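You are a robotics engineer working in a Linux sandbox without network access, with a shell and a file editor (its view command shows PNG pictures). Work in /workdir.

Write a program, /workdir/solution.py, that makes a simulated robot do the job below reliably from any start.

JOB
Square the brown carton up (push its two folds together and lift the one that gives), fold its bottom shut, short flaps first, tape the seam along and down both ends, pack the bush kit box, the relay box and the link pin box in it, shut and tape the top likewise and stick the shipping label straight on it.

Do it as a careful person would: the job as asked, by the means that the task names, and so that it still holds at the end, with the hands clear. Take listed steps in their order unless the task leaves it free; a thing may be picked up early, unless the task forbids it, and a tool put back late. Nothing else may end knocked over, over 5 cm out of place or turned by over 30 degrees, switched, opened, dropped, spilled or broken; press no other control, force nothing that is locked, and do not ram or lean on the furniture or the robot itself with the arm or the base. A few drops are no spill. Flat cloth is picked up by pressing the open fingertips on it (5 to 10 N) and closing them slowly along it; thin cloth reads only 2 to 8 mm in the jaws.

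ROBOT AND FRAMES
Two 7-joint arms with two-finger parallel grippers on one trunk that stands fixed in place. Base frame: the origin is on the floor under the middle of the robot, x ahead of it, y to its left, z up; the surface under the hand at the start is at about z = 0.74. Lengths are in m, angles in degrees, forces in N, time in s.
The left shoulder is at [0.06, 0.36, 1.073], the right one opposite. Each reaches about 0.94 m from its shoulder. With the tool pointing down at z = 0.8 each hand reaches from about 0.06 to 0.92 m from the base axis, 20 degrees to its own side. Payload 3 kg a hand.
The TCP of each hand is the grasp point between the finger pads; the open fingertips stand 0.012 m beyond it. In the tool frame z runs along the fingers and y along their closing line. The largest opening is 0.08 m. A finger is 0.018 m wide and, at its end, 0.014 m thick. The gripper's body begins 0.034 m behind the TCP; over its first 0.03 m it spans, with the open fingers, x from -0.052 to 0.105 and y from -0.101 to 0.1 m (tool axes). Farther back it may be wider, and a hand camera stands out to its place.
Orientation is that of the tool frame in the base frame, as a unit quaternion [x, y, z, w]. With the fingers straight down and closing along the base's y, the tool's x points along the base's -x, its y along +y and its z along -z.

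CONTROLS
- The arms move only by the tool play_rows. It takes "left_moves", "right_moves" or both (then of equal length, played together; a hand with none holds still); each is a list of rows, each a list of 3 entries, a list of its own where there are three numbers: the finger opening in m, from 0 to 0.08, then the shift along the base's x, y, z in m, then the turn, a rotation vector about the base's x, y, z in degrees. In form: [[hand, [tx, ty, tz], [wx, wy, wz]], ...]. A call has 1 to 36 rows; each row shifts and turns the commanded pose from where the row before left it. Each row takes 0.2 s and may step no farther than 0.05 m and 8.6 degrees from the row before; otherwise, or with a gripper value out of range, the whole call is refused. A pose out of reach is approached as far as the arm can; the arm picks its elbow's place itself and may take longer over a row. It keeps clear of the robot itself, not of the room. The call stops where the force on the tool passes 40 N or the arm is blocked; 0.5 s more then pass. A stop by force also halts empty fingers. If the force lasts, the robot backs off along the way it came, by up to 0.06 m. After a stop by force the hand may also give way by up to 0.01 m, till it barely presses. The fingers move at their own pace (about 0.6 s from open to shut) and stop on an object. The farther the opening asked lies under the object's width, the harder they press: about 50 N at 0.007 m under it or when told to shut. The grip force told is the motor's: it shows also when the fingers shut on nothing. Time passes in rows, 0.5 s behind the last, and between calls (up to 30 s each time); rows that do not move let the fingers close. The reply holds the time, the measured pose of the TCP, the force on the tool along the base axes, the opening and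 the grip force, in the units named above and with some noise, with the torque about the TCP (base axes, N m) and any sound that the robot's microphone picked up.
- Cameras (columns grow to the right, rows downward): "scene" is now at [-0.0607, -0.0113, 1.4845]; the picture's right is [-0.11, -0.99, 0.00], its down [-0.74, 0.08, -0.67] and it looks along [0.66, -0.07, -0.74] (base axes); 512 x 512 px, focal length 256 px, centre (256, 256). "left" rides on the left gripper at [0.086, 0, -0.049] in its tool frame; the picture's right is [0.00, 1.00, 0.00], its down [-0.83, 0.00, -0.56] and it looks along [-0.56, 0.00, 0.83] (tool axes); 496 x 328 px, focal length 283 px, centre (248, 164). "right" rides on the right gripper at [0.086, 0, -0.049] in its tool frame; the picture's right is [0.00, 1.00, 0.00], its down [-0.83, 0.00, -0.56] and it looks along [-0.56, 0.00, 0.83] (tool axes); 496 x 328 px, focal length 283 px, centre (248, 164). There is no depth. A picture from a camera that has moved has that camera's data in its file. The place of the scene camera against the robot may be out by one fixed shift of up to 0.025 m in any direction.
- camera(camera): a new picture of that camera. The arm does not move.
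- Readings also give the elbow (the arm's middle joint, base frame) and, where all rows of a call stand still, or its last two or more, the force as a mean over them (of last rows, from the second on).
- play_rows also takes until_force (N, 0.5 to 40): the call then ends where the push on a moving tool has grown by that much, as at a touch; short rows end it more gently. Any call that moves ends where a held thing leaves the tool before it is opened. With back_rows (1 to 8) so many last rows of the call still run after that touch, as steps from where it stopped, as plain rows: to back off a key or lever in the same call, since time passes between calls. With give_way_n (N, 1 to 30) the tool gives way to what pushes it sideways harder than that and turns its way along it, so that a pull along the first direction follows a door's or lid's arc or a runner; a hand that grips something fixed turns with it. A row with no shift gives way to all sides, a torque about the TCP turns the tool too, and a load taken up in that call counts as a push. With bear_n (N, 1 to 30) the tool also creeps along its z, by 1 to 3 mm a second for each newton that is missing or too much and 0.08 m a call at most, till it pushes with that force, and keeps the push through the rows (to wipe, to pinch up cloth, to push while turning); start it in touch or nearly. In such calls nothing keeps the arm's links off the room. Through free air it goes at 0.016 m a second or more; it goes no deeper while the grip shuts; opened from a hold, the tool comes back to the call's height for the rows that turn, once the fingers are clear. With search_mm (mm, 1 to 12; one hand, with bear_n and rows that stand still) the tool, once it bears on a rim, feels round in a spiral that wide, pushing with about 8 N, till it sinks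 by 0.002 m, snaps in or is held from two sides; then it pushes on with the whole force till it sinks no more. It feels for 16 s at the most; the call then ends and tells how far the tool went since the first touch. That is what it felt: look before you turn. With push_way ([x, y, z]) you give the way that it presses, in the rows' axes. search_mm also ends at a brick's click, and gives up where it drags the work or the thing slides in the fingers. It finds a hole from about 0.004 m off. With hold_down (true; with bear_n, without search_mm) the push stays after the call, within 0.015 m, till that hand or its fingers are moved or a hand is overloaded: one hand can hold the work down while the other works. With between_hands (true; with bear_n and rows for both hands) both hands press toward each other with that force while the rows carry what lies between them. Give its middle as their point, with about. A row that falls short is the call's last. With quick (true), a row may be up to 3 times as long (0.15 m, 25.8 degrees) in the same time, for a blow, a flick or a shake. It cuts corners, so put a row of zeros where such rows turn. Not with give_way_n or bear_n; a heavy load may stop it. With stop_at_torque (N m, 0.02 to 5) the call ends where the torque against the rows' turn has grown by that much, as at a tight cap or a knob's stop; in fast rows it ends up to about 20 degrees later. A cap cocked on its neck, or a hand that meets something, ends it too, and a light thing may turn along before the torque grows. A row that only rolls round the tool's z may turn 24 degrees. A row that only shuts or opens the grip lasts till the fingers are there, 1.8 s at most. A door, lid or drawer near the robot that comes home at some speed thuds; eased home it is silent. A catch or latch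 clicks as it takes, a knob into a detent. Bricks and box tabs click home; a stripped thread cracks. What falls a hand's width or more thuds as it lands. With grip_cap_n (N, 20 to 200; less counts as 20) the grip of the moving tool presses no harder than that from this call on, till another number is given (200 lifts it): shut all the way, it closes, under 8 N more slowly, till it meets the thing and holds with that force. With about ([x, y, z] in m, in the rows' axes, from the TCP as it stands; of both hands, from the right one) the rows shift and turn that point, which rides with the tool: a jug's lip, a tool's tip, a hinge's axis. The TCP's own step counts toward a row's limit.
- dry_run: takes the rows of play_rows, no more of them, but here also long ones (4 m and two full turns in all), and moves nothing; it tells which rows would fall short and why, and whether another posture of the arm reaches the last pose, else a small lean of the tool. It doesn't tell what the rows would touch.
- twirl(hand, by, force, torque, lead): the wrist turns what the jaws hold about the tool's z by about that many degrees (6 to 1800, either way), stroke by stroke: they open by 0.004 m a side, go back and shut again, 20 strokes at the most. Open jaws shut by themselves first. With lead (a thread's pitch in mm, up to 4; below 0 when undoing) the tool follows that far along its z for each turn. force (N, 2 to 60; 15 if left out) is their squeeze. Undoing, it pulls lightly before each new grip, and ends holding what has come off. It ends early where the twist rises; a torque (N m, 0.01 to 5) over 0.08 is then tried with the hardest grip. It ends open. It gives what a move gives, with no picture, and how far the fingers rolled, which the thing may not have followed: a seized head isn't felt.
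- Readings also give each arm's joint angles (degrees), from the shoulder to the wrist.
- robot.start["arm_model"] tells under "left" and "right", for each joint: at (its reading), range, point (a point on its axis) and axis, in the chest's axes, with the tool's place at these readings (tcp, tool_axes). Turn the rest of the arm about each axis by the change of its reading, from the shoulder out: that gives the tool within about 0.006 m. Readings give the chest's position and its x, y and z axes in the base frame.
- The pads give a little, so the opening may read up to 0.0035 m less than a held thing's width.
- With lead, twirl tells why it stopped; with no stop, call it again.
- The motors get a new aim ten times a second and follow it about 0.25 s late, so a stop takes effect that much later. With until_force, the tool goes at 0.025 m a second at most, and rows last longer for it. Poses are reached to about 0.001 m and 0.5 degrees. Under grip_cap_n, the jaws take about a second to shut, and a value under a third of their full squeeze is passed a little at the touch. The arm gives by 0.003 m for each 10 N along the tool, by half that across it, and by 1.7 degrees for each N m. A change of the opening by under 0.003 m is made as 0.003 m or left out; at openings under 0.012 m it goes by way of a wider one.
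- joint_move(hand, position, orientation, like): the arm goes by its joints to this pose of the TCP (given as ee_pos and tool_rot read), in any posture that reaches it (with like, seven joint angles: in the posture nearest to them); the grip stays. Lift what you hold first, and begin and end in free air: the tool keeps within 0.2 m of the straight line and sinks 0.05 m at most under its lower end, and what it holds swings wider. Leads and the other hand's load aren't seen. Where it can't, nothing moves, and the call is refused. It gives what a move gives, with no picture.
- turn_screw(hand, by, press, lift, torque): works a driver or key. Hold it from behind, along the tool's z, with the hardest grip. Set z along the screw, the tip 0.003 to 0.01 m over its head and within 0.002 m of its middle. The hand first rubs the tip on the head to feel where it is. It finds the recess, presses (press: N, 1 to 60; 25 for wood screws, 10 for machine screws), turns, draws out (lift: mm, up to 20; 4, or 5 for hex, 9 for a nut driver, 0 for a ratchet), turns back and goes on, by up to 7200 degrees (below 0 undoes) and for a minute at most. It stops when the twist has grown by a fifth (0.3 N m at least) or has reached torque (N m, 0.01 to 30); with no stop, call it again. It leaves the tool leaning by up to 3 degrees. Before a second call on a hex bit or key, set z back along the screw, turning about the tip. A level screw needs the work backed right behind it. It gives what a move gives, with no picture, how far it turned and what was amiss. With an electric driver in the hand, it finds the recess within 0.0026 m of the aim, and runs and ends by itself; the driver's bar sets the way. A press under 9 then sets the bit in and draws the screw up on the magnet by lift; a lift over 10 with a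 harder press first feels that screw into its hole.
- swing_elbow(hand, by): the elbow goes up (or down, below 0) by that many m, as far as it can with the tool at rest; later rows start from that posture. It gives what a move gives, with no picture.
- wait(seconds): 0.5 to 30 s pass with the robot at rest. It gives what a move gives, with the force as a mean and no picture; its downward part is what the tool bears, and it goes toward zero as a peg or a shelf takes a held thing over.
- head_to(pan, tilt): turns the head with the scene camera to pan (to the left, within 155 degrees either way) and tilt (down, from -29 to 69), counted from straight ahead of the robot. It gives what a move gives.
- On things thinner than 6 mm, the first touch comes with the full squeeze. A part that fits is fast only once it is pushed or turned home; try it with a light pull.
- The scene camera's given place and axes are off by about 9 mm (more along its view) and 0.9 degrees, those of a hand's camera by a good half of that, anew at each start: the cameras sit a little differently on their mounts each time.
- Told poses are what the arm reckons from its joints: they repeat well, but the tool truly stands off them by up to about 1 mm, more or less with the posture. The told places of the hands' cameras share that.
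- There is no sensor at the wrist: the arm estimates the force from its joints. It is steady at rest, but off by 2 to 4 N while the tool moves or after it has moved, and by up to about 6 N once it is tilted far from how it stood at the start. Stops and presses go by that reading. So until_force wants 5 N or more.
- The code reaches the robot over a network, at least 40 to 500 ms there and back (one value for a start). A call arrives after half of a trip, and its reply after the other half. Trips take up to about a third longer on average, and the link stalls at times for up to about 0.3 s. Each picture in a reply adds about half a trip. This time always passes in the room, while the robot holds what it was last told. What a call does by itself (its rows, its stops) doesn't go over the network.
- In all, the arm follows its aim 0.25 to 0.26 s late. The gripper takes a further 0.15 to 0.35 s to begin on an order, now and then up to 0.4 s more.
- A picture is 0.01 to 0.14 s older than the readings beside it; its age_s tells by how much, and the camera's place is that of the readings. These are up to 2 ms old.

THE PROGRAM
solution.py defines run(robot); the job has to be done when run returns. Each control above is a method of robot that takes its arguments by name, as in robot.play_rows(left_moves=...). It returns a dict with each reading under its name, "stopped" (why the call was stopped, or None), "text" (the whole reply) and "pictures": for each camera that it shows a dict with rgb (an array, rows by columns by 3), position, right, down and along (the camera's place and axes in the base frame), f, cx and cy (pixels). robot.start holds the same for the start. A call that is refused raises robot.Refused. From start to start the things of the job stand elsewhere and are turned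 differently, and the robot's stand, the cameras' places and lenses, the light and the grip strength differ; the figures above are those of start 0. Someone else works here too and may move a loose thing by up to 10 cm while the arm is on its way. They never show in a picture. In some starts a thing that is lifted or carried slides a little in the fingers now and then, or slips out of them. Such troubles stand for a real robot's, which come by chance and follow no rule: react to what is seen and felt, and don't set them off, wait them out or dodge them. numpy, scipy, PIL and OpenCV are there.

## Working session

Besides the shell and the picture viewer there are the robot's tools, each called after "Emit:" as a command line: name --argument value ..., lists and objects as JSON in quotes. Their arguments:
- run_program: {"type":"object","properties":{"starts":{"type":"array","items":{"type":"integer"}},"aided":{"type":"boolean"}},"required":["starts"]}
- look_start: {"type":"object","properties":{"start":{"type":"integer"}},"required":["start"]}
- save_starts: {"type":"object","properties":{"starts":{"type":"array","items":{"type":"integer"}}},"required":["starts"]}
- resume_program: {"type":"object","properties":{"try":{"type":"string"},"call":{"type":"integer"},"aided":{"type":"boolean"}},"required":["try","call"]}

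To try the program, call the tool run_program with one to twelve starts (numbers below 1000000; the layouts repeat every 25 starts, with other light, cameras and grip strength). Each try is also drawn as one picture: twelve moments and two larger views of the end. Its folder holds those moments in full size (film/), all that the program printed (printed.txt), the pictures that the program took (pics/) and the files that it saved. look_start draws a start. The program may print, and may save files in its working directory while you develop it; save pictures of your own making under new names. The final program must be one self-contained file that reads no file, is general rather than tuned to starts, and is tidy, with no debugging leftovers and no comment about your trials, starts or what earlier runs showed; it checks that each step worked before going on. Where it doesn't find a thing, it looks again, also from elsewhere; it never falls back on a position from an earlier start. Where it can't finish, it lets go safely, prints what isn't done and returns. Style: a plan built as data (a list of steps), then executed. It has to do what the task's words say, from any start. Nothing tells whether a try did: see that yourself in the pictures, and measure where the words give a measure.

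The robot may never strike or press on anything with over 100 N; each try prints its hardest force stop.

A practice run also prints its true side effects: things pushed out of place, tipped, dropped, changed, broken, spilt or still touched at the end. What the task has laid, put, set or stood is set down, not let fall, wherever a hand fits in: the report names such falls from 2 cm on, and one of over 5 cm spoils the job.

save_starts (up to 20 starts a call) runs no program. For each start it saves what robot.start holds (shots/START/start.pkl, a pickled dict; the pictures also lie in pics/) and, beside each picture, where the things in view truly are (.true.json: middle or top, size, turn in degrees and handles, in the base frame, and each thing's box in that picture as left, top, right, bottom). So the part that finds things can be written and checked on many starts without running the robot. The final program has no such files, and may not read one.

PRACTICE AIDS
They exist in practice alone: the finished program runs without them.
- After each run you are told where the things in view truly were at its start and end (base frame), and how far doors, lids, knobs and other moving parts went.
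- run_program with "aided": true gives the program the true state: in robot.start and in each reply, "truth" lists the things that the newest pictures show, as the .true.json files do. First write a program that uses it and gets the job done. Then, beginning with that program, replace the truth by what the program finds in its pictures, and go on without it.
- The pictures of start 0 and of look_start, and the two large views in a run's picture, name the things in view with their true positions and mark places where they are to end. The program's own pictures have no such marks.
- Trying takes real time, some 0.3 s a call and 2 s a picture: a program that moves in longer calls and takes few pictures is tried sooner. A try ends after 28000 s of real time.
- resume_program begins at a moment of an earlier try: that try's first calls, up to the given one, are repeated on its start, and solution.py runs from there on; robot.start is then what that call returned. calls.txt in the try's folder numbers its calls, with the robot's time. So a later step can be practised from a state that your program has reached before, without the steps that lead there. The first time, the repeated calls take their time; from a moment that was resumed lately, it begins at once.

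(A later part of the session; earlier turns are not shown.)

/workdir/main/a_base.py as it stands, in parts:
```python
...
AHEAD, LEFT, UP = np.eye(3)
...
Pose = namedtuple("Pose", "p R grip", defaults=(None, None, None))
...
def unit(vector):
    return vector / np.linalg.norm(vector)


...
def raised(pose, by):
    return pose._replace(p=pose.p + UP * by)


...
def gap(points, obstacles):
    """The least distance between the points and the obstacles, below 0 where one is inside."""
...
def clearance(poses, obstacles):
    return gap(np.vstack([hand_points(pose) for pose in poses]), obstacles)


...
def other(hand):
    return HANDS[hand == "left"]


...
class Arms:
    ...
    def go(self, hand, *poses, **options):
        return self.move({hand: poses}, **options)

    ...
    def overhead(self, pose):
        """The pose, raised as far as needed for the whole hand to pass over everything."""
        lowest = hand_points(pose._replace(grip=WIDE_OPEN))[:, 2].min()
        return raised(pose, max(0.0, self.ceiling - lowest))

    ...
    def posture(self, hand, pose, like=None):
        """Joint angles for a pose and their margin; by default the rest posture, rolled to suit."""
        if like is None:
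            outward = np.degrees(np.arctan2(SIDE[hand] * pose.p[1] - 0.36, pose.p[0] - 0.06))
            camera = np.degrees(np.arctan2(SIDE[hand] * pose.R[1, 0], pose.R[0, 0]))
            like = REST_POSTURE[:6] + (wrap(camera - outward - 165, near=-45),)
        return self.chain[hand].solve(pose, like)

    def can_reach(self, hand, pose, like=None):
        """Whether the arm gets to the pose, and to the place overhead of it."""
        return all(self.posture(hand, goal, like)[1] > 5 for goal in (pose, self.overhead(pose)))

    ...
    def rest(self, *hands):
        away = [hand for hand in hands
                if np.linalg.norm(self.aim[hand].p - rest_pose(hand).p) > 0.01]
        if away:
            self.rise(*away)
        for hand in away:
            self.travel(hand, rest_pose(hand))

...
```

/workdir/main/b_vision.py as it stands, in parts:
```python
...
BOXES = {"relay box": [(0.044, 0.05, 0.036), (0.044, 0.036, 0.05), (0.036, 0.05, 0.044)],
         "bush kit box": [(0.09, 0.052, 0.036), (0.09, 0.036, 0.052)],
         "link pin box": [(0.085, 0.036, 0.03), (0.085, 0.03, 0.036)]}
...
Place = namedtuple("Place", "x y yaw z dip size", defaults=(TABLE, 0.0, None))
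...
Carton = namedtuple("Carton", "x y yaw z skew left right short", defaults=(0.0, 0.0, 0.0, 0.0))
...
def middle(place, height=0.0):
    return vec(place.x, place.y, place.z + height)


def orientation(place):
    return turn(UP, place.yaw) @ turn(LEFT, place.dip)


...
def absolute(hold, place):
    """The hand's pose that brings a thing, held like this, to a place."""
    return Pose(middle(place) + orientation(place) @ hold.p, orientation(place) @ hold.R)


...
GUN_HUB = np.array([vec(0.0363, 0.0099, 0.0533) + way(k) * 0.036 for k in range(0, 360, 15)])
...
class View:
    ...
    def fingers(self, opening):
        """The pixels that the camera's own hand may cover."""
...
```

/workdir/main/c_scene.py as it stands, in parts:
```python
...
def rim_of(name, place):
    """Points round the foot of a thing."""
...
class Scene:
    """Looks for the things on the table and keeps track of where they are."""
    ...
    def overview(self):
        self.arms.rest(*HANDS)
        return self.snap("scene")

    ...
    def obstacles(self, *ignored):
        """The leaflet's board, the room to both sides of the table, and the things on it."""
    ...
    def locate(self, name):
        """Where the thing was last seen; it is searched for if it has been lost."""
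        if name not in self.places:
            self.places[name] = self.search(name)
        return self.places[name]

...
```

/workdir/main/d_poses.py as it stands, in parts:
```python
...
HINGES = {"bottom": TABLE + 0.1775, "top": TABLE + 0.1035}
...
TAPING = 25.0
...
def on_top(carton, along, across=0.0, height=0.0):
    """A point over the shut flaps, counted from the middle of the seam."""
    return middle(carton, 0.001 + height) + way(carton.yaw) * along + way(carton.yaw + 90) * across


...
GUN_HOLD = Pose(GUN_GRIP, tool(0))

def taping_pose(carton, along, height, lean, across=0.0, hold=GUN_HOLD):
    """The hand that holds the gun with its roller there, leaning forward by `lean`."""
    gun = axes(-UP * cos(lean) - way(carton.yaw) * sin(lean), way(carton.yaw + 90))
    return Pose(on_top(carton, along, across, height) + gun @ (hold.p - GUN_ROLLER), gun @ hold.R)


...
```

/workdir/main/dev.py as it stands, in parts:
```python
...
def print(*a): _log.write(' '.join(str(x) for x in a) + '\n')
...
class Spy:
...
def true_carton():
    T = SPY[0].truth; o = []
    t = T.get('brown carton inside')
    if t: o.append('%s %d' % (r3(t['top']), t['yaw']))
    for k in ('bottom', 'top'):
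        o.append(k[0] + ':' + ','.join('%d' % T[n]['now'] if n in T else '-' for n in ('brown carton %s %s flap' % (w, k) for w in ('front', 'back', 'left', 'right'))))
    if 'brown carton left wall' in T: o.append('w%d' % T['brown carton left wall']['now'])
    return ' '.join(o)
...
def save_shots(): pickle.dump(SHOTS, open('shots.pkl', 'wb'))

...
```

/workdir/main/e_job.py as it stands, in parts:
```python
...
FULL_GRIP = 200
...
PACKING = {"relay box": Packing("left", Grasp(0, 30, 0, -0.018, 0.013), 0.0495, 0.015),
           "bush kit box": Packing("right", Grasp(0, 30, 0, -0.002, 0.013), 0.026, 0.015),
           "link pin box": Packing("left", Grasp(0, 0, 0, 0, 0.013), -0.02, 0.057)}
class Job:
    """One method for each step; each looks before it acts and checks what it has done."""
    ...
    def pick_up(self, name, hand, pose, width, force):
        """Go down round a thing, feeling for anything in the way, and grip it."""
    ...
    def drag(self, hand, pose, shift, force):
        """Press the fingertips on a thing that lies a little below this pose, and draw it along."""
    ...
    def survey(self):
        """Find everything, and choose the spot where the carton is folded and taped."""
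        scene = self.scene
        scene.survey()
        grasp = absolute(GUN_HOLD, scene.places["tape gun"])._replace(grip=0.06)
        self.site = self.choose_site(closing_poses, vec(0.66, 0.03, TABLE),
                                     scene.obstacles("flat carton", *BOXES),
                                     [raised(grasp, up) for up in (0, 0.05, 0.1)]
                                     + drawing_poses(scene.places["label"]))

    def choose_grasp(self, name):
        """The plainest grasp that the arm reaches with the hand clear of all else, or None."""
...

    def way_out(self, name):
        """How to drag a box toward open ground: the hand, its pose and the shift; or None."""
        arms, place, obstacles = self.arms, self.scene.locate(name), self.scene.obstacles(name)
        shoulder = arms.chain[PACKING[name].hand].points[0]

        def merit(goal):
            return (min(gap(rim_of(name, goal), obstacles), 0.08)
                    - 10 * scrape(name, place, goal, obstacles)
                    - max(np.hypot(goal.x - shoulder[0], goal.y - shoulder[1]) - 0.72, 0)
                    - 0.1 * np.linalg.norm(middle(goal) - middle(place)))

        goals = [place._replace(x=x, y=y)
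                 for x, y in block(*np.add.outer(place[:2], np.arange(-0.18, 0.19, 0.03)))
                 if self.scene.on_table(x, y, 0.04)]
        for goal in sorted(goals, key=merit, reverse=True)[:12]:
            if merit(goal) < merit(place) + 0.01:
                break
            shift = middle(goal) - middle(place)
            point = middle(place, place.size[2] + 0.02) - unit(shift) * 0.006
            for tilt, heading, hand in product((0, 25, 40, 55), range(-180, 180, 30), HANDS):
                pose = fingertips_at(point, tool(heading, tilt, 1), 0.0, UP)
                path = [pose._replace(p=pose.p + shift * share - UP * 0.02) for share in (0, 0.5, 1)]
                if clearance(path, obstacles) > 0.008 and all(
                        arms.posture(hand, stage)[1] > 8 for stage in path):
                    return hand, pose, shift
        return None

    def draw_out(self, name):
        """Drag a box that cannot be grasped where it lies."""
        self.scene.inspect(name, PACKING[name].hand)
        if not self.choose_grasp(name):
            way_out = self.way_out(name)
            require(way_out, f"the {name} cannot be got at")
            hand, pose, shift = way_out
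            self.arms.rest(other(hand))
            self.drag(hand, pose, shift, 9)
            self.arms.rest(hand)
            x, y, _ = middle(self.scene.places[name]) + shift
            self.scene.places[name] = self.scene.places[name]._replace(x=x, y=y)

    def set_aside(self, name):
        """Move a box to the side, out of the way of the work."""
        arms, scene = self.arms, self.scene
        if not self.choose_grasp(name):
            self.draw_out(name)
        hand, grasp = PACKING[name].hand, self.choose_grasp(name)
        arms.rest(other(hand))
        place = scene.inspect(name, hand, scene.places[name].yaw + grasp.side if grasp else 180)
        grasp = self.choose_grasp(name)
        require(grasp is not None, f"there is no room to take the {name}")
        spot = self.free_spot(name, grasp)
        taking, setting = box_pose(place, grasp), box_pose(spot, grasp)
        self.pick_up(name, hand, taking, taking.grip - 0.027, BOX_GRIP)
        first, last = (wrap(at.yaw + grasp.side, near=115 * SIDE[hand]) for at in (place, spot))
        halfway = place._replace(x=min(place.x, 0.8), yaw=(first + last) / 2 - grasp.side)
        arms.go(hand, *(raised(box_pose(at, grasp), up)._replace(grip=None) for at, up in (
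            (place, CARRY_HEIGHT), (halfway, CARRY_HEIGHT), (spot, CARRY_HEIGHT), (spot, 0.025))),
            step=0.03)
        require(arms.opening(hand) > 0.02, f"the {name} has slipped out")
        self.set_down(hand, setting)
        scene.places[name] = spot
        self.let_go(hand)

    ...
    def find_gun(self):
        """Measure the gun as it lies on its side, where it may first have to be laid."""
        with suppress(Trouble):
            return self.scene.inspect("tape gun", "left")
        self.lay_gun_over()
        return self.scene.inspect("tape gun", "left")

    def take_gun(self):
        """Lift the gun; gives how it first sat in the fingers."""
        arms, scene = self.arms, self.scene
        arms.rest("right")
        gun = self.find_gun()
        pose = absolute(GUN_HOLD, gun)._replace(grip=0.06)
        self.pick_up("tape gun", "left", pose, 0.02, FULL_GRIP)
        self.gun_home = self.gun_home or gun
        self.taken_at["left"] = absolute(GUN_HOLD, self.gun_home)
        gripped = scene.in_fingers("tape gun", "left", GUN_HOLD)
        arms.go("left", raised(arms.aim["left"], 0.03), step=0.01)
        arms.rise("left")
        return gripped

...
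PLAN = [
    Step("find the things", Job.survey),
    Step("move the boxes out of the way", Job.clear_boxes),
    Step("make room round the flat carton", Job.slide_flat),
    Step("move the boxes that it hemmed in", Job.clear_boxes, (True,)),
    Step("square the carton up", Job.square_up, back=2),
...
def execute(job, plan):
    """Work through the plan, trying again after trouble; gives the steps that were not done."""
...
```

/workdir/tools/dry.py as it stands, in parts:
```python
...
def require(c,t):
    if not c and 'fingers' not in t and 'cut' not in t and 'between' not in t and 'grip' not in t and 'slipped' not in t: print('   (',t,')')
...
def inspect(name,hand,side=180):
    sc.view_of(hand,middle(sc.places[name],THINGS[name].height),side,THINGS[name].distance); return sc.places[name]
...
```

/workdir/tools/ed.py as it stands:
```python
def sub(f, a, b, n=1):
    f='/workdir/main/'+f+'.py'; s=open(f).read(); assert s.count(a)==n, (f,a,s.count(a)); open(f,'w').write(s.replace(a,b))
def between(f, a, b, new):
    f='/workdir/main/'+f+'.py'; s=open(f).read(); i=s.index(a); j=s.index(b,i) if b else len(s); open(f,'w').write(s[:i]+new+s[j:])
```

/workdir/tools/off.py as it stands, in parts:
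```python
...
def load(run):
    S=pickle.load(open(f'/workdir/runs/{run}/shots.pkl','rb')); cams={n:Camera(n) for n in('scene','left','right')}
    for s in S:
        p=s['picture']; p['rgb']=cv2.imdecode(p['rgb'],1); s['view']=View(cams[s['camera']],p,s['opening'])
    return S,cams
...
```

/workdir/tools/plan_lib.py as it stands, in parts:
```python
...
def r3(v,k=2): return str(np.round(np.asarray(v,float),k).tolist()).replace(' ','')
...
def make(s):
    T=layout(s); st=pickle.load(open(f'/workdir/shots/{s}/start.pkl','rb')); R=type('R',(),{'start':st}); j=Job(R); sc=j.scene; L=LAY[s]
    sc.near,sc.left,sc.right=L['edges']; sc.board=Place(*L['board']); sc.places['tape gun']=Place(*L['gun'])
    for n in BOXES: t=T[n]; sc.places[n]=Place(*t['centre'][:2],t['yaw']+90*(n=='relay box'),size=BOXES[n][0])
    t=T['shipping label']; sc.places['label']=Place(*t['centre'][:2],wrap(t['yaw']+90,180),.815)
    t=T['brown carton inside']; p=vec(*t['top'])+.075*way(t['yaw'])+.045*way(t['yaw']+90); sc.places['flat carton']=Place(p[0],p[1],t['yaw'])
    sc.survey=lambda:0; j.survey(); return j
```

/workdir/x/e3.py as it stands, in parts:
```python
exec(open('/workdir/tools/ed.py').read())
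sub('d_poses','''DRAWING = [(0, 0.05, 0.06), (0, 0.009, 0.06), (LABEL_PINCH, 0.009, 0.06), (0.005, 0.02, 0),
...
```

```bash
cd /workdir && cat tools/off.py | head -40; python - <<'E'
import pickle,cv2,numpy as np
S=pickle.load(open('runs/105_start14/shots.pkl','rb'))
ims=[]
for s in S:
    if 290<=s['n']<=335:
        im=cv2.imdecode(s['picture']['rgb'],1)[:,:,::-1].copy()
        print(s['n'],s['camera'],np.round(s['hand'][0],3) if s['hand'][0] is not None else None, {k:(np.round(v.get('centre',v.get('top',0)),3).tolist(),v.get('yaw'),v.get('tilt')) for k,v in s['truth'].items() if 'gun' in k or 'inside' in k})
        if s['n'] in (298,301,303,311,317,320):
            im=cv2.resize(im,(496,328)); cv2.putText(im,str(s['n']),(5,25),0,0.8,(255,0,0),2); ims.append(im)
cv2.imwrite('view/a.png',np.vstack([np.hstack(ims[:3]),np.hstack(ims[3:6])]))
E
```

```text
import pickle,sys,os,numpy as np
exec(open('/workdir/main/a_base.py').read()+open('/workdir/main/b_vision.py').read()+open('/workdir/main/c_scene.py').read())
def r3(v,k=3): return str(np.round(np.asarray(v,float),k).tolist()).replace(' ','')
def load(run):
    S=pickle.load(open(f'/workdir/runs/{run}/shots.pkl','rb')); cams={n:Camera(n) for n in('scene','left','right')}
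    for s in S:
        p=s['picture']; p['rgb']=cv2.imdecode(p['rgb'],1); s['view']=View(cams[s['camera']],p,s['opening'])
    return S,cams
def overlay(s,parts,k=2,col=(255,0,255),im=None):
    v=s['view']; im=cv2.resize(s['picture']['rgb'],None,fx=k,fy=k,interpolation=cv2.INTER_CUBIC) if im is None else im
    w,n=v.outline(parts)
    for p in (w@v.project(np.vstack(parts))+.5)*k-.5: cv2.circle(im,tuple((p*16).round().astype(int).tolist()),12,col,-1,cv2.LINE_AA,4)
    return im
def save(ims,cols,name='/workdir/view/a.png'):
    h=max(i.shape[0] for i in ims); w=max(i.shape[1] for i in ims); ims=[np.pad(i,((0,h-i.shape[0]),(0,w-i.shape[1]),(0,0))) for i in ims]; ims+=[ims[0]*0]*(-len(ims)%cols)
    cv2.imwrite(name,np.vstack([np.hstack(ims[i:i+cols]) for i in range(0,len(ims),cols)])[...,::-1])
292 left [0.541 0.196 1.207] {'brown carton inside': ([0.646, 0.05, 0.911], -156.0, None)}
295 right [ 0.576 -0.12   1.207] {'brown carton inside': ([0.646, 0.05, 0.911], -156.0, None)}
298 scene None {'brown carton inside': ([0.646, 0.05, 0.911], -156.0, None)}
301 left [0.668 0.275 1.008] {'brown carton inside': ([0.646, 0.05, 0.911], -156.0, None), 'red tape gun': ([0.74, 0.268, 0.769], 43.0, 0)}
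303 left [0.657 0.268 1.007] {'brown carton inside': ([0.646, 0.05, 0.911], -156.0, None), 'red tape gun': ([0.74, 0.268, 0.769], 43.0, 0)}
311 left [0.542 0.199 1.207] {'brown carton inside': ([0.674, 0.041, 0.911], -154.0, None)}
314 right [ 0.577 -0.117  1.207] {'brown carton inside': ([0.674, 0.041, 0.911], -154.0, None)}
317 left [0.657 0.268 1.008] {'brown carton inside': ([0.674, 0.041, 0.911], -154.0, None), 'red tape gun': ([0.74, 0.268, 0.769], 43.0, 0)}
320 left [0.657 0.268 1.007] {'brown carton inside': ([0.674, 0.041, 0.911], -154.0, None), 'red tape gun': ([0.74, 0.268, 0.769], 43.0, 0)}
328 left [0.571 0.189 1.207] {'brown carton inside': ([0.703, 0.037, 0.911], -152.0, None)}
331 right [ 0.608 -0.127  1.207] {'brown carton inside': ([0.703, 0.037, 0.911], -152.0, None)}
334 left [0.657 0.268 1.007] {'brown carton inside': ([0.703, 0.037, 0.911], -152.0, None), 'red tape gun': ([0.74, 0.268, 0.769], 43.0, 0)}
```

View /workdir/view/a.png

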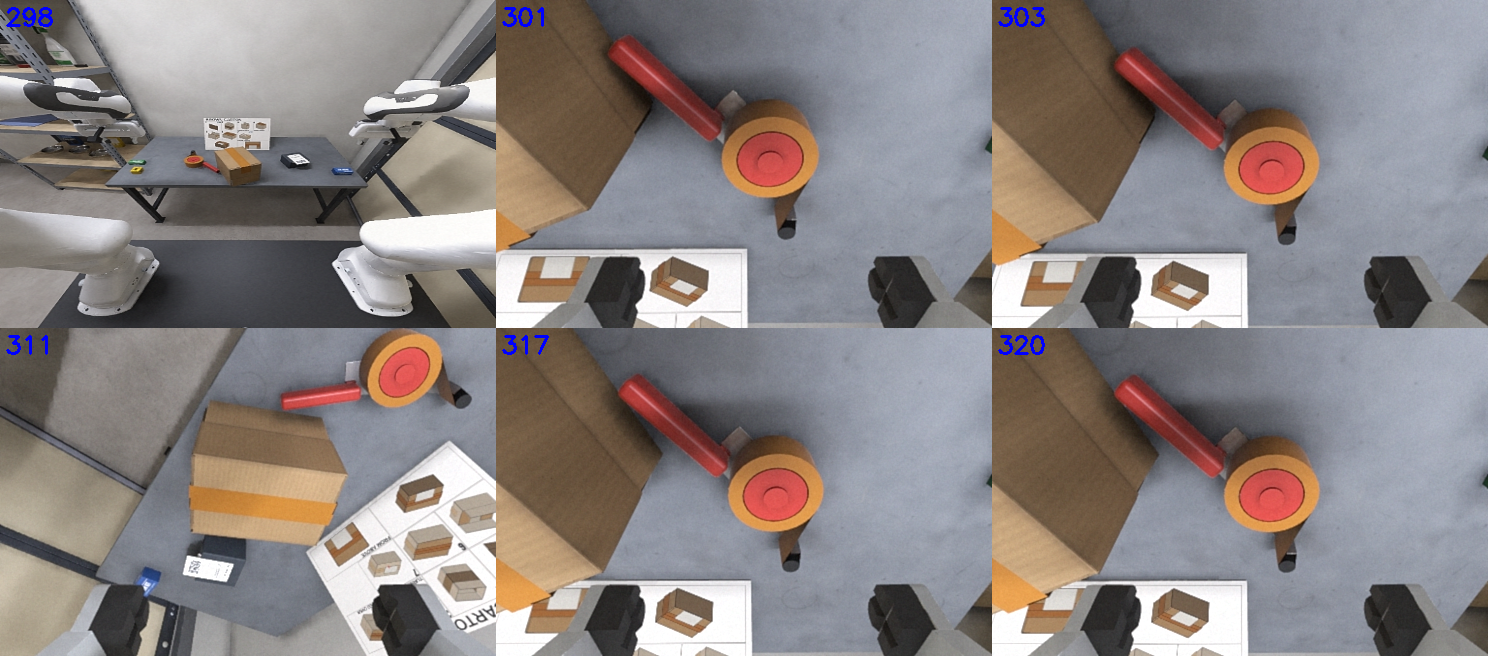

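```bash
cd /workdir && grep -H "TROUBLE.*held thing left" runs/*/log.txt | sed -E 's/runs\/([^/]*)\/log.txt: *TROUBLE (#[0-9]+) stopped in (row [0-9]+) \((\w+) hand\).*@ (.*)/\1 \2 \3 \4 \5/' | grep -vE "set_aside|pack:|clear_boxes" | cut -c1-120; echo; echo total full runs: $(grep -l "^\[23\]" runs/*/log.txt | wc -l) with step9: $(grep -l "^\[10\]" runs/*/log.txt | wc -l); grep -H "TROUBLE.*held thing left" runs/*/log.txt | grep -cE "set_aside|pack:|clear_boxes"; cat x/e_gun.py
```

```text
077_start4 #169 row 7 left fold_short_flaps:1454,through:1442
081_start4 #233 row 5 left tape:1518,take_gun:1498
083_start0 #461 row 9 right stick_label:1711,take_label:1695
094_start41 #146 row 12 right fold_short_flaps:1666,through:1653
094_start47 #401 row 4 left tape:1728,take_gun:1704
105_start14 #287 row 15 left return_gun:1814,put_back:1400
105_start22 #277 row 10 left return_gun:1814,put_back:1401

total full runs: 27 with step9: 39
23
ATTEMPTS = 2
def run(robot):
    SPY[0] = robot = Spy(robot, 0); job = Job(robot); arms, scene = job.arms, job.scene
    def truth(tag):
        robot.truth.pop('red tape gun', None); scene.overview(); t = robot.truth.pop('red tape gun', None); print(tag, '#%d' % robot.n, t and (t['centre'], t['yaw'], t['tilt'], t['handles'][0][2]))
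    _ih = scene.inspect_handle
    def ih():
        h = _ih(); print('   handle', r3(h[:5])); return h
    scene.inspect_handle = ih
    try:
        execute(job, PLAN[:2])
        for roll, z in ((80, 0.87), (-70, 0.87), (85, 0.87), (-65, 0.86)):
            job.take_gun(); home = job.gun_home
            pose = absolute(GUN_HOLD, home._replace(y=0.33)); R = turn(way(home.yaw), roll) @ pose.R
            arms.go('left', Pose(vec(*pose.p[:2], 1.0), R), Pose(vec(*pose.p[:2], z), R))
            arms.go('left', Pose(grip=0.08), Pose(arms.aim['left'].p - R[:, 2] * 0.06), step=0.05); job.taken_at.clear(); arms.rest('left')
            truth('dropped %d' % roll)
            left = execute(job, [PLAN[10]]); truth('after')
            if left: break
    except Exception: print(traceback.format_exc()[-700:])
    save_shots()
```

```bash
cd /workdir && cat > x/gunroom.py <<'E'
import glob,pickle,numpy as np
exec(''.join(open(f'/workdir/main/{f}.py').read() for f in('a_base','b_vision','c_scene','d_poses')))
class A: pass
out={}
for d in sorted(glob.glob('runs/09[0-9]_*')+glob.glob('runs/10*')):
    for k in (9,22):
        try: st=pickle.load(open(f'{d}/state{k}.pkl','rb'))
        except Exception: continue
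        sc=Scene(None); vars(sc).update(st['scene']); sc.board=Place(*st['board'])
        sc.places={k:Place(*v) for k,v in st['places'].items()}; sc.carton=Carton(*st['carton'])
        if 'tape gun' not in sc.places: continue
        p=absolute(GUN_HOLD,sc.places['tape gun'])._replace(grip=0.06)
        out.setdefault(int(d.split('start')[1])%25,[]).append(round(clearance([raised(p,u) for u in (0,0.05,0.1)],sc.obstacles('tape gun'))*1e3))
for k in sorted(out): print(k,out[k])
E
python x/gunroom.py; grep -h "fit tape gun" runs/105_start22/log.txt; grep -A8 "TROUBLE" runs/105_start22/log.txt | head -30 | cut -c1-200
```

```text
0 [53, 58]
4 [65, 130]
6 [50, 69]
8 [46, 52]
10 [48, 48, 173]
11 [55, 81, 54, 87, 55, 55, 88]
13 [38, 179]
14 [51, 52, 51, 51, 185]
15 [50, 149]
16 [67, 67, 126]
17 [68, 125]
18 [52, 131]
20 [78]
22 [68, 80, 78, 71]
24 [37, 186]
   fit tape gun [0.746,0.374] 15.9 q0.97 err 16.0 10.2 2.9
   fit tape gun [0.73,0.364] 12.9 q0.97 err 0.2 0.5 -0.1
   fit tape gun [0.73,0.364] 13.0 q0.96 err 0.3 0.3 -0.0
   fit tape gun [0.718,0.351] 12.1 q0.95 err 1.4 -0.1 0.1
   fit tape gun [0.718,0.351] 12.1 q0.95 err 1.3 -0.1 0.1
   fit tape gun [0.732,0.366] 13.0 q0.95 err 1.0 0.4 0.0
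   TROUBLE #55 stopped in row 14 (left hand): the held thing left the tool; the commanded pose is now the measured one @ clear_boxes:1568,set_aside:1554
Could not move the boxes out of the way: stopped in row 14 (left hand): the held thing left the tool; the commanded pose is now the measured one
[1] move the boxes out of the way #60 t135 real 80
   fit relay box [0.602,0.229] -34.1 q0.97 err 0.7 1.1 -0.1
   down 0 mm [-1,0,1]
   fit link pin box [0.825,0.217] -1.2 q0.99 err 0.9 1.0 -0.2
   down 1 mm [-1,-1,2]
[2] make room round the flat carton #82 t193 real 128
   fit flat carton [0.692,-0.108] -81.2 q0.96 err -2.9 -0.8 -0.2
--
   TROUBLE #154 harness moved the carton @ far_fold:2234
Could not fold the short bottom flaps: harness moved the carton
   fit carton [0.6378,0.0505] 86.6 z0.917 [2,31,13,77] q0.10 | true [0.732,0.049,0.911] -87 b:40,7,87,84 t:1,2,0,0 w89
   fit carton [0.7329,0.0473] 92.7 z0.917 [1,45,10,80] q0.67 | true [0.732,0.049,0.911] -87 b:40,7,87,84 t:1,2,0,0 w89
   fit carton [0.7329,0.0473] 92.7 z0.917 [1,45,10,79] q0.67 | true [0.732,0.049,0.911] -87 b:40,7,87,84 t:1,2,0,0 w89
   fit carton [0.733,0.0464] 93.4 z0.917 [3,33,10,13] q0.67 | true [0.732,0.049,0.911] -87 b:40,7,87,84 t:1,2,0,0 w89
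   fit carton [0.733,0.0472] 92.7 z0.917 [3,8,-9,14] q0.52 | true [0.732,0.049,0.911] -87 b:40,7,87,84 t:1,2,0,0 w89
   fit carton [0.7344,0.0465] 92.6 z0.917 [3,-20,-8,15] q0.37 | true [0.732,0.049,0.911] -87 b:40,7,87,84 t:1,2,0,0 w89
   fit carton [0.7404,0.0247] 99.6 z0.917 [-10,-14,-18,-1] q0.18 | true [0.732,0.049,0.911] -87 b:40,7,87,84 t:1,2,0,0 w89
--
   TROUBLE #277 stopped in row 10 (left hand): the held thing left the tool; the commanded pose is now the measured one @ return_gun:1814,put_back:1401
Could not put the tape gun back: stopped in row 10 (left hand): the held thing left the tool; the commanded pose is now the measured one
   fit carton [0.637,0.0393] 24.8 z0.917 [1,60,88,87] q0.75 | true [0.636,0.04,0.911] -156 b:90,90,90,90 t:1,1,0,0 w90
[10] put the tape gun back #288 t704 real 578
   fit tape gun [0.718,0.351] 12.1 q0.95 err 1.4 -0.1 0.1
[11] make sure of the bottom tape #294 t715 real 585
   fit carton [0.6367,0.0391] 24.7 z0.917 [1,99,88,87] q0.75 | true [0.636,0.04,0.911] -156 b:90,90,90,90 t:1,1,0,0 w90
   tape 0.079
   tape 0.162
--
```

```bash
cd /workdir && cp -r main main_bak15 && python - <<'E'
exec(open('tools/ed.py').read())
sub('e_job','''    def way_out(self, name):
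        """How to drag a box toward open ground: the hand, its pose and the shift; or None."""
        arms, place, obstacles = self.arms, self.scene.locate(name), self.scene.obstacles(name)
        shoulder = arms.chain[PACKING[name].hand].points[0]

        def merit(goal):
            return (min(gap(rim_of(name, goal), obstacles), 0.08)
''','''    def way_out(self, name):
        """How to drag a thing toward open ground: the hand, its pose and the shift; or None."""
        arms, place, obstacles = self.arms, self.scene.locate(name), self.scene.obstacles(name)
        if name in BOXES:
            taker, room, top = PACKING[name].hand, 0.08, UP * place.size[2]
        else:
            taker, room, top = "left", 0.115, orientation(place) @ GUN_HUB.mean(0)
        shoulder = arms.chain[taker].points[0]

        def merit(goal):
            return (min(gap(rim_of(name, goal), obstacles), room)
''')
sub('e_job','''            point = middle(place, place.size[2] + 0.02) - unit(shift) * 0.006
''','''            point = middle(place, 0.02) + top - unit(shift) * 0.006
''')
between('e_job','''    def draw_out(self, name):''','''    def set_aside(self, name):''','''    def draw_out(self, name):
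        """Drag a thing that cannot be grasped where it lies."""
        way_out = self.way_out(name)
        require(way_out, f"the {name} cannot be got at")
        hand, pose, shift = way_out
        self.arms.rest(other(hand))
        self.drag(hand, pose, shift, 9)
        self.arms.rest(hand)
        x, y, _ = middle(self.scene.places[name]) + shift
        self.scene.places[name] = self.scene.places[name]._replace(x=x, y=y)

''')
sub('e_job','''        arms, scene = self.arms, self.scene
        if not self.choose_grasp(name):
            self.draw_out(name)
        hand, grasp = PACKING[name].hand, self.choose_grasp(name)
''','''        arms, scene, hand = self.arms, self.scene, PACKING[name].hand
        if not self.choose_grasp(name):
            scene.inspect(name, hand)
        if not self.choose_grasp(name):
            self.draw_out(name)
        grasp = self.choose_grasp(name)
''')
sub('e_job','''        gun = self.find_gun()
        pose = absolute(GUN_HOLD, gun)._replace(grip=0.06)
        self.pick_up("tape gun", "left", pose, 0.02, FULL_GRIP)
''','''        for drags_left in (2, 1, 0):
            gun = self.find_gun()
            poses = gun_taking_poses(gun)
            if clearance(poses, scene.obstacles("tape gun")) > 0 and arms.can_reach("left", poses[0]):
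                break
            require(drags_left, "there is no room to take the tape gun")
            self.draw_out("tape gun")
        self.pick_up("tape gun", "left", poses[0], 0.02, FULL_GRIP)
''')
sub('e_job','''        grasp = absolute(GUN_HOLD, scene.places["tape gun"])._replace(grip=0.06)
''','')
sub('e_job','''                                     [raised(grasp, up) for up in (0, 0.05, 0.1)]
''','''                                     gun_taking_poses(scene.places["tape gun"])
''')
sub('d_poses','''def taping_pose(carton''','''def gun_taking_poses(gun):
    """The hand on the handle of a gun that lies on its side, and on its way up from there."""
    return [raised(absolute(GUN_HOLD, gun), up)._replace(grip=0.06) for up in (0, 0.05, 0.1)]


def taping_pose(carton''')
E
cat tools/ed.py; sed -n '/def draw_out/,/def clear_boxes/p' main/e_job.py | head -30; cat tools/dry.py | head -40
```

```text
def sub(f, a, b, n=1):
    f='/workdir/main/'+f+'.py'; s=open(f).read(); assert s.count(a)==n, (f,a,s.count(a)); open(f,'w').write(s.replace(a,b))
def between(f, a, b, new):
    f='/workdir/main/'+f+'.py'; s=open(f).read(); i=s.index(a); j=s.index(b,i) if b else len(s); open(f,'w').write(s[:i]+new+s[j:])
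    def draw_out(self, name):
        """Drag a thing that cannot be grasped where it lies."""
        way_out = self.way_out(name)
        require(way_out, f"the {name} cannot be got at")
        hand, pose, shift = way_out
        self.arms.rest(other(hand))
        self.drag(hand, pose, shift, 9)
        self.arms.rest(hand)
        x, y, _ = middle(self.scene.places[name]) + shift
        self.scene.places[name] = self.scene.places[name]._replace(x=x, y=y)

    def set_aside(self, name):
        """Move a box to the side, out of the way of the work."""
        arms, scene, hand = self.arms, self.scene, PACKING[name].hand
        if not self.choose_grasp(name):
            scene.inspect(name, hand)
        if not self.choose_grasp(name):
            self.draw_out(name)
        grasp = self.choose_grasp(name)
        arms.rest(other(hand))
        place = scene.inspect(name, hand, scene.places[name].yaw + grasp.side if grasp else 180)
        grasp = self.choose_grasp(name)
        require(grasp is not None, f"there is no room to take the {name}")
        spot = self.free_spot(name, grasp)
        taking, setting = box_pose(place, grasp), box_pose(spot, grasp)
        self.pick_up(name, hand, taking, taking.grip - 0.027, BOX_GRIP)
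        first, last = (wrap(at.yaw + grasp.side, near=115 * SIDE[hand]) for at in (place, spot))
        halfway = place._replace(x=min(place.x, 0.8), yaw=(first + last) / 2 - grasp.side)
        arms.go(hand, *(raised(box_pose(at, grasp), up)._replace(grip=None) for at, up in (
            (place, CARRY_HEIGHT), (halfway, CARRY_HEIGHT), (spot, CARRY_HEIGHT), (spot, 0.025))),
"""Runs the plan on the kinematic mock with vision stubbed out: catches coding errors and reach problems."""
exec(open('/workdir/tools/plan_lib.py').read())
from mockbot import Mock
s=int(sys.argv[1]); j=make(s); sc=j.scene; m=Mock(s,verbose=False); j.arms=sc.arms=Arms(m)
def require(c,t):
    if not c and 'fingers' not in t and 'cut' not in t and 'between' not in t and 'grip' not in t and 'slipped' not in t: print('   (',t,')')
sc.snap=lambda n:type('V',(),{'position':j.arms.measured(n).p+j.arms.measured(n).R@CAMERA_AT}) if n!='scene' else None
def inspect(name,hand,side=180):
    sc.view_of(hand,middle(sc.places[name],THINGS[name].height),side,THINGS[name].distance); return sc.places[name]
sc.inspect=inspect; sc.in_fingers=lambda n,h,p,size=None,view=None:Place(0,0,0,0,0,size); sc.tape_shows=lambda *a:True; sc.in_carton=lambda n,h:sc.view_of(h,middle(sc.carton,-.06),180,.36,22) or True
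def fit(v,t,g,d,*a,**k): return g,1.0
for i,st in enumerate(PLAN[1:],1):
    print("[%d]"%i,end=""); t0=time.time(); st.action(j,*st.arguments); print("(%ds)"%(time.time()-t0),end="") if time.time()-t0>8 else 0
print(m.n,m.t)
if len(sys.argv)>2: print(sc.carton)
```

```bash
cd /workdir && sed -n '/def take_gun/,/def hold_down/p' main/e_job.py && diff <(cat main_bak15/*.py) <(cat main/*.py) | grep -c '^[<>]'; cat tools/plan_lib.py | head -40
```

```text
    def take_gun(self):
        """Lift the gun; gives how it first sat in the fingers."""
        arms, scene = self.arms, self.scene
        arms.rest("right")
        for drags_left in (2, 1, 0):
            gun = self.find_gun()
            poses = gun_taking_poses(gun)
            if clearance(poses, scene.obstacles("tape gun")) > 0 and arms.can_reach("left", poses[0]):
                break
            require(drags_left, "there is no room to take the tape gun")
            self.draw_out("tape gun")
        self.pick_up("tape gun", "left", poses[0], 0.02, FULL_GRIP)
        self.gun_home = self.gun_home or gun
        self.taken_at["left"] = absolute(GUN_HOLD, self.gun_home)
        gripped = scene.in_fingers("tape gun", "left", GUN_HOLD)
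        arms.go("left", raised(arms.aim["left"], 0.03), step=0.01)
        arms.rise("left")
        return gripped

    def hold_down(self):
57
import sys,pickle,time; sys.path.insert(0,'/workdir/tools'); from lay import layout
exec(''.join(open(f'/workdir/main/{f}.py').read() for f in('a_base','b_vision','c_scene','d_poses','e_job')))
def r3(v,k=2): return str(np.round(np.asarray(v,float),k).tolist()).replace(' ','')
LAY=pickle.load(open('/workdir/x/layouts.pkl','rb'))
def make(s):
    T=layout(s); st=pickle.load(open(f'/workdir/shots/{s}/start.pkl','rb')); R=type('R',(),{'start':st}); j=Job(R); sc=j.scene; L=LAY[s]
    sc.near,sc.left,sc.right=L['edges']; sc.board=Place(*L['board']); sc.places['tape gun']=Place(*L['gun'])
    for n in BOXES: t=T[n]; sc.places[n]=Place(*t['centre'][:2],t['yaw']+90*(n=='relay box'),size=BOXES[n][0])
    t=T['shipping label']; sc.places['label']=Place(*t['centre'][:2],wrap(t['yaw']+90,180),.815)
    t=T['brown carton inside']; p=vec(*t['top'])+.075*way(t['yaw'])+.045*way(t['yaw']+90); sc.places['flat carton']=Place(p[0],p[1],t['yaw'])
    sc.survey=lambda:0; j.survey(); return j
```

```bash
cd /workdir && cat > x/gunroom.py <<'E'
exec(open('/workdir/tools/plan_lib.py').read())
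for s in range(25):
    j=make(s); sc=j.scene; sc.carton=Carton(*j.site[:2],TAPING,HINGES['bottom'],0,42,42,85)
    P=gun_taking_poses(sc.places['tape gun'])
    print(s,r3(sc.places['tape gun'][:3]),'%.0f'%(1e3*clearance(P,sc.obstacles('tape gun','flat carton',*BOXES))),[round(j.arms.posture('left',p)[1]) for p in (P[0],P[2],j.arms.overhead(P[0]))],end=' | ' if s%2==0 else '\n')
E
python x/gunroom.py
```

```text
0 [0.83,0.4,-2.35] 120 [47, 58, 69] | 1 [0.85,0.43,-3.47] 153 [44, 54, 64]
2 [0.8,0.35,-8.29] 93 [52, 63, 75] | 3 [0.8,0.31,11.82] 25 [50, 60, 72]
4 [0.78,0.46,0.0] 187 [54, 65, 78] | 5 [0.77,0.35,11.3] 64 [55, 66, 79]
6 [0.8,0.34,-4.0] 52 [52, 63, 75] | 7 [0.84,0.36,-10.0] 105 [45, 56, 66]
8 [0.72,0.29,10.23] 60 [61, 61, 68] | 9 [0.86,0.2,-4.2] 25 [38, 48, 52]
10 [0.72,0.44,4.0] 175 [60, 58, 66] | 11 [0.74,0.35,-4.0] 90 [60, 62, 70]
12 [0.82,0.37,-0.78] 81 [48, 59, 70] | 13 [0.78,0.45,0.0] 182 [54, 65, 78]
14 [0.8,0.46,-8.0] 186 [51, 62, 74] | 15 [0.83,0.43,4.0] 154 [46, 57, 68]
16 [0.78,0.39,0.0] 122 [55, 66, 78] | 17 [0.73,0.37,-3.0] 119 [61, 59, 67]
18 [0.78,0.46,-3.72] 129 [53, 64, 77] | 19 [0.81,0.46,-9.47] 161 [50, 61, 72]
20 [0.78,0.48,0.0] 200 [54, 64, 77] | 21 [0.76,0.27,10.22] 24 [55, 66, 79]
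22 [0.73,0.36,13.0] 87 [60, 61, 69] | 23 [0.74,0.46,1.53] 152 [59, 63, 71]
24 [0.74,0.46,2.0] 190 [59, 63, 71] | 
```

```bash
cd /workdir && python - <<'E'
exec(open('tools/ed.py').read())
between('e_job','''    def take_gun(self):''','''        self.taken_at["left"] = absolute(GUN_HOLD, self.gun_home)''','''    def gun_is_free(self, gun):
        poses = gun_taking_poses(gun)
        return (clearance(poses, self.scene.obstacles("tape gun")) > 0
                and self.arms.can_reach("left", poses[0]))

    def take_gun(self):
        """Lift the gun, dragging it clear first if need be; gives how it sat in the fingers."""
        arms, scene = self.arms, self.scene
        arms.rest("right")
        found = gun = self.find_gun()
        if not self.gun_is_free(gun):
            self.draw_out("tape gun")
            gun = self.find_gun()
            require(self.gun_is_free(gun), "there is no room to take the tape gun")
        self.pick_up("tape gun", "left", gun_taking_poses(gun)[0], 0.02, FULL_GRIP)
        self.gun_home = self.gun_home or found
''')
E
cat > x/e_gun2.py <<'E'
ATTEMPTS = 4
def run(robot):
    SPY[0] = robot = Spy(robot, 0); job = Job(robot); arms, scene = job.arms, job.scene
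    def truth(tag):
        robot.truth.pop('red tape gun', None); scene.overview(); t = robot.truth.pop('red tape gun', None); print(tag, '#%d' % robot.n, t and (t['centre'], t['yaw'], t['tilt']), true_carton())
    _wo = job.way_out
    def wo(n):
        r = _wo(n); print('   way out', n, r and (r[0], r3(r[1].p), r3(r[2]))); return r
    job.way_out = wo
    try:
        execute(job, PLAN[:5] + PLAN[7:8])
        c = scene.carton
        for across, along, yaw, up in ((0.23, 0.03, 65, 0.02), (0.16, 0.0, 0, 0.1), (0.2, 0.05, 30, 0.2)):
            job.take_gun(); home = job.gun_home; c = scene.carton
            x, y, _ = on_top(c, along, across); at = home._replace(x=x, y=y, yaw=c.yaw + yaw)
            # carry it over the spot with the hand well clear, and let it fall
            for lift in np.arange(up, 0.4, 0.01):
                pose = raised(absolute(GUN_HOLD, at), lift)
                if clearance([pose._replace(grip=0.08), raised(pose, 0.05)._replace(grip=0.08)], scene.obstacles()) > 0.005: break
            print('drop from', lift)
            arms.go('left', arms.overhead(pose), pose); arms.go('left', Pose(grip=0.08)); job.taken_at.clear(); arms.rest('left')
            truth('dropped')
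            left = execute(job, [PLAN[10]]); truth('after')
            if left: break
    except Exception: print(traceback.format_exc()[-700:])
    save_shots()
E
tools/B extra=x/e_gun2.py; python tools/dry.py 3 | tail -2
```

```text
437 r m49 e0 z0.88 [14,23,15,124,102,42,-18] gap -0.029 flange/hand <<<
[26][27]455 1070.6000000000547
```

Emit:
run_program --starts '[14,8]' --aided true

```text
start 14: the program ran to its end; ended at 357 s after 157 calls; force stops 0; side effects: none; picture: runs/106_start14/film.png
truly, at the start (base frame, m): bush kit box middle [0.631, -0.22, 0.758], turned 0.0 degrees; brown carton inside top [0.665, 0.096, 0.818], turned -94.0 degrees; relay box middle [0.64, 0.273, 0.758], turned -93.0 degrees; link pin box middle [0.842, 0.286, 0.755], turned -177.0 degrees; shipping label middle [0.748, -0.279, 0.815], turned -71.0 degrees; brown carton back wall middle [0.698, -0.056, 0.751], turned to 178.0 degrees (shut 90.0, open 0.0); label feeder middle [0.772, -0.27, 0.777], turned -71.0 degrees; brown carton back bottom flap middle [0.61, -0.05, 0.751], turned to 0.0 degrees (shut 90.0, open 0.0); brown carton back top flap middle [0.787, -0.063, 0.751], turned to 0.0 degrees (shut 90.0, open 0.0); brown carton left bottom flap middle [0.627, 0.134, 0.748], turned to 0.0 degrees (shut 90.0, open 0.0); brown carton front bottom flap middle [0.62, 0.099, 0.742], turned to 0.0 degrees (shut 90.0, open 0.0); brown carton left wall middle [0.712, 0.128, 0.748], turned to 2.0 degrees (shut 90.0, open 0.0); brown carton front top flap middle [0.798, 0.087, 0.742], turned to 0.0 degrees (shut 90.0, open 0.0); brown carton left top flap middle [0.796, 0.122, 0.748], turned to 0.0 degrees (shut 90.0, open 0.0); red tape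 gun middle [0.801, 0.457, 0.769], turned -8.0 degrees
truly, at the end (base frame, m): brown carton middle [0.618, 0.11, 0.866], turned -155.0 degrees; bush kit box middle [0.661, -0.51, 0.758], turned 90.0 degrees; brown carton inside top [0.651, 0.04, 0.911], turned -155.0 degrees; relay box middle [0.66, 0.584, 0.758], turned 180.0 degrees; link pin box middle [0.76, 0.629, 0.755], turned 90.0 degrees; shipping label middle [0.748, -0.279, 0.815], turned -71.0 degrees; red tape gun middle [0.78, 0.438, 0.769], turned -12.0 degrees; brown carton left bottom flap middle [0.756, 0.09, 0.951], turned to 0.0 degrees (shut 90.0, open 0.0); brown carton front bottom flap middle [0.618, 0.11, 0.955], turned to -0.0 degrees (shut 90.0, open 0.0); brown carton left wall middle [0.756, 0.09, 0.866], turned to 92.7 degrees (shut 90.0, open 0.0); brown carton left top flap middle [0.755, 0.09, 0.782], turned to 0.0 degrees (shut 90.0, open 0.0); brown carton front top flap middle [0.618, 0.109, 0.778], turned to 0.7 degrees (shut 90.0, open 0.0)
truly, parts that move: brown carton back wall turns from 90 (shut) to 0 (open) degrees: 178 at the start, 45 to 178 on the way, 87.3 at the end; brown carton back bottom flap turns from 90 (shut) to 0 (open) degrees: 0 at the start, -0.3 to 0 on the way, -0.3 at the end; brown carton back top flap turns from 90 (shut) to 0 (open) degrees: 0 at the start, 0 to 0.1 on the way, 0.1 at the end; brown carton left bottom flap turns from 90 (shut) to 0 (open) degrees: 0 at the start, 0 to 0 on the way, 0 at the end; brown carton front bottom flap turns from 90 (shut) to 0 (open) degrees: 0 at the start, 0 to 0 on the way, -0 at the end; brown carton left wall turns from 90 (shut) to 0 (open) degrees: 2 at the start, 2 to 135 on the way, 92.7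 at the end; brown carton front top flap turns from 90 (shut) to 0 (open) degrees: 0 at the start, 0 to 0.7 on the way, 0.7 at the end; brown carton left top flap turns from 90 (shut) to 0 (open) degrees: 0 at the start, 0 to 0 on the way, 0 at the end

start 8: the program ran to its end; ended at 709 s after 453 calls; force stops 4, the hardest at 64 N; side effects: none; picture: runs/106_start8/film.png
truly, at the start (base frame, m): brown carton middle [0.709, -0.05, 0.742], turned -91.0 degrees; bush kit box middle [0.67, -0.483, 0.758], turned 71.0 degrees; brown carton inside top [0.664, -0.05, 0.818], turned -91.0 degrees; relay box middle [0.59, 0.121, 0.758], turned -84.0 degrees; link pin box middle [0.777, 0.156, 0.755], turned -8.0 degrees; shipping label middle [0.802, -0.402, 0.815], turned -112.0 degrees; brown carton right bottom flap middle [0.621, -0.234, 0.744], turned to -0.0 degrees (shut 90.0, open 0.0); brown carton back bottom flap middle [0.617, -0.199, 0.751], turned to 0.0 degrees (shut 90.0, open 0.0); brown carton back wall middle [0.706, -0.2, 0.751], turned to 178.0 degrees (shut 90.0, open 0.0); red tape gun middle [0.709, 0.283, 0.769], turned 10.0 degrees; brown carton left bottom flap middle [0.624, -0.014, 0.748], turned to 0.0 degrees (shut 90.0, open 0.0); brown carton left wall middle [0.709, -0.015, 0.748], turned to 2.0 degrees (shut 90.0, open 0.0); label feeder middle [0.826, -0.411, 0.777], turned -112.0 degrees; brown carton back top flap middle [0.795, -0.202, 0.751], turned to 0.0 degrees (shut 90.0, open 0.0); brown carton front bottom flap middle [0.62, -0.049, 0.742], turned to 0.0 degrees (shut 90.0, open 0.0); brown carton left top flap middle [0.794, -0.017, 0.748], turned to 0.0 degrees (shut 90.0, open 0.0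)
truly, at the end (base frame, m): brown carton middle [0.654, 0.001, 0.866], turned -156.0 degrees; bush kit box middle [0.67, -0.483, 0.758], turned 71.0 degrees; brown carton inside top [0.686, -0.068, 0.911], turned -156.0 degrees; relay box middle [0.661, 0.481, 0.758], turned 0.0 degrees; link pin box middle [0.803, 0.482, 0.755], turned -90.0 degrees; shipping label middle [0.802, -0.402, 0.815], turned -112.0 degrees; brown carton right bottom flap middle [0.576, -0.118, 0.951], turned to 1.5 degrees (shut 90.0, open 0.0); brown carton back bottom flap middle [0.701, -0.145, 0.955], turned to -0.1 degrees (shut 90.0, open 0.0); brown carton right wall middle [0.576, -0.118, 0.866], turned to 82.9 degrees (shut 90.0, open 0.0); brown carton back wall middle [0.701, -0.145, 0.866], turned to 97.1 degrees (shut 90.0, open 0.0)
truly, parts that move: brown carton right bottom flap turns from 90 (shut) to 0 (open) degrees: -0 at the start, -0 to 2.2 on the way, 1.5 at the end; brown carton back bottom flap turns from 90 (shut) to 0 (open) degrees: 0 at the start, -0.2 to 0 on the way, -0.1 at the end; brown carton back wall turns from 90 (shut) to 0 (open) degrees: 178 at the start, 45 to 178 on the way, 97.1 at the end; brown carton left bottom flap turns from 90 (shut) to 0 (open) degrees: 0 at the start, 0 to 0 on the way, 0 at the end; brown carton left wall turns from 90 (shut) to 0 (open) degrees: 2 at the start, 2 to 135 on the way, 82.9 at the end; brown carton back top flap turns from 90 (shut) to 0 (open) degrees: 0 at the start, -0.5 to 1.5 on the way, 1.5 at the end; brown carton front bottom flap turns from 90 (shut) to 0 (open) degrees: 0 at the start, -1.3 to 0 on the way, -1.3 at the end; brown carton left top flap turns from 90 (shut) to 0 (open) degrees: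 0 at the start, 0 to 0 on the way, 0 at the end
```

```bash
cd /workdir && for r in 106_start14 106_start8; do echo == $r; sed -n '/drop from/,$p' runs/$r/log.txt | grep -v "fit carton" | cut -c1-190; done
```

```text
== 106_start14
== 106_start8
drop from 0.18999999999999997
   #120 heard thud
dropped #123 None [0.635,-0.024,0.911] -153 b:0,0,0,0 t:0,0,0,0 w93
   fit tape gun [0.624,0.153] 49.2 q0.96 err 0.1 0.0 0.2
   fit tape gun [0.624,0.153] 49.2 q0.95 err 0.2 0.0 0.2
   way out tape gun ('left', '[0.642,0.181,0.825]', '[-0.03,0.09,0.0]')
   fit tape gun [0.597,0.241] 50.2 q0.96 err 0.3 -0.3 0.2
   held tape gun [0.0,0.8,1.1] [0.2,-0.7] q1.00
   down -1 mm [2,0,-4]
   fit tape gun [0.708,0.284] 10.2 q0.97 err 0.3 -1.2 0.2
after #158 ([0.708, 0.285, 0.769], 10.0, 0) [0.635,-0.024,0.911] -153 b:0,0,0,0 t:0,0,0,0 w92
   fit tape gun [0.709,0.284] 10.2 q0.98 err 0.7 -1.1 0.2
   held tape gun [0.0,0.9,-1.7] [0.2,0.2] q1.00
drop from 0.19999999999999996
   #169 heard thud
dropped #172 None [0.663,-0.073,0.911] -159 b:0,0,0,0 t:0,0,0,0 w92
   fit tape gun [0.578,0.097] 34.7 q0.31 err -22.9 23.9 6.7
   fit gun's handle [0.526,0.035] 27.4 q0.77 
   #230 STOP stopped in row 7 (left hand): the force on the tool passed its limit at 53 N (the readings [0,1,1] [0,0,-1]
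Could not put the tape gun back: stopped in row 7 (left hand): the force on the tool passed its limit at 53 N (the readings are from after the stop); the commanded pose is now the measured o
   fit tape gun [0.578,0.097] 34.5 q0.30 err -22.9 23.7 6.5
   fit gun's handle [0.526,0.034] 27.0 q0.78 
   #300 STOP stopped in row 7 (left hand): the force on the tool passed its limit at 56 N (the readings [0,-1,4] [2,0,0]
Could not put the tape gun back: stopped in row 7 (left hand): the force on the tool passed its limit at 56 N (the readings are from after the stop); the commanded pose is now the measured o
   fit tape gun [0.577,0.097] 35.1 q0.34 err -23.5 24.4 7.1
   fit tape gun [0.578,0.097] 34.9 q0.31 err -23.4 24.1 6.9
   fit gun's handle [0.526,0.034] 27.0 q0.77 
   #370 STOP stopped in row 7 (left hand): the force on the tool passed its limit at 64 N (the readings [1,-3,2] [2,-1,0]
Could not put the tape gun back: stopped in row 7 (left hand): the force on the tool passed its limit at 64 N (the readings are from after the stop); the commanded pose is now the measured o
   fit tape gun [0.578,0.097] 34.8 q0.30 err -22.9 24.0 6.8
   fit tape gun [0.578,0.096] 34.4 q0.31 err -22.5 23.4 6.4
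   fit gun's handle [0.526,0.034] 27.1 q0.76 
   #440 STOP stopped in row 7 (left hand): the force on the tool passed its limit at 52 N (the readings [0,-2,0] [-1,0,-1]
Could not put the tape gun back: stopped in row 7 (left hand): the force on the tool passed its limit at 52 N (the readings are from after the stop); the commanded pose is now the measured o
after #453 None [0.686,-0.068,0.911] -156 b:-1,0,0,1 t:0,1,0,0 w82
```

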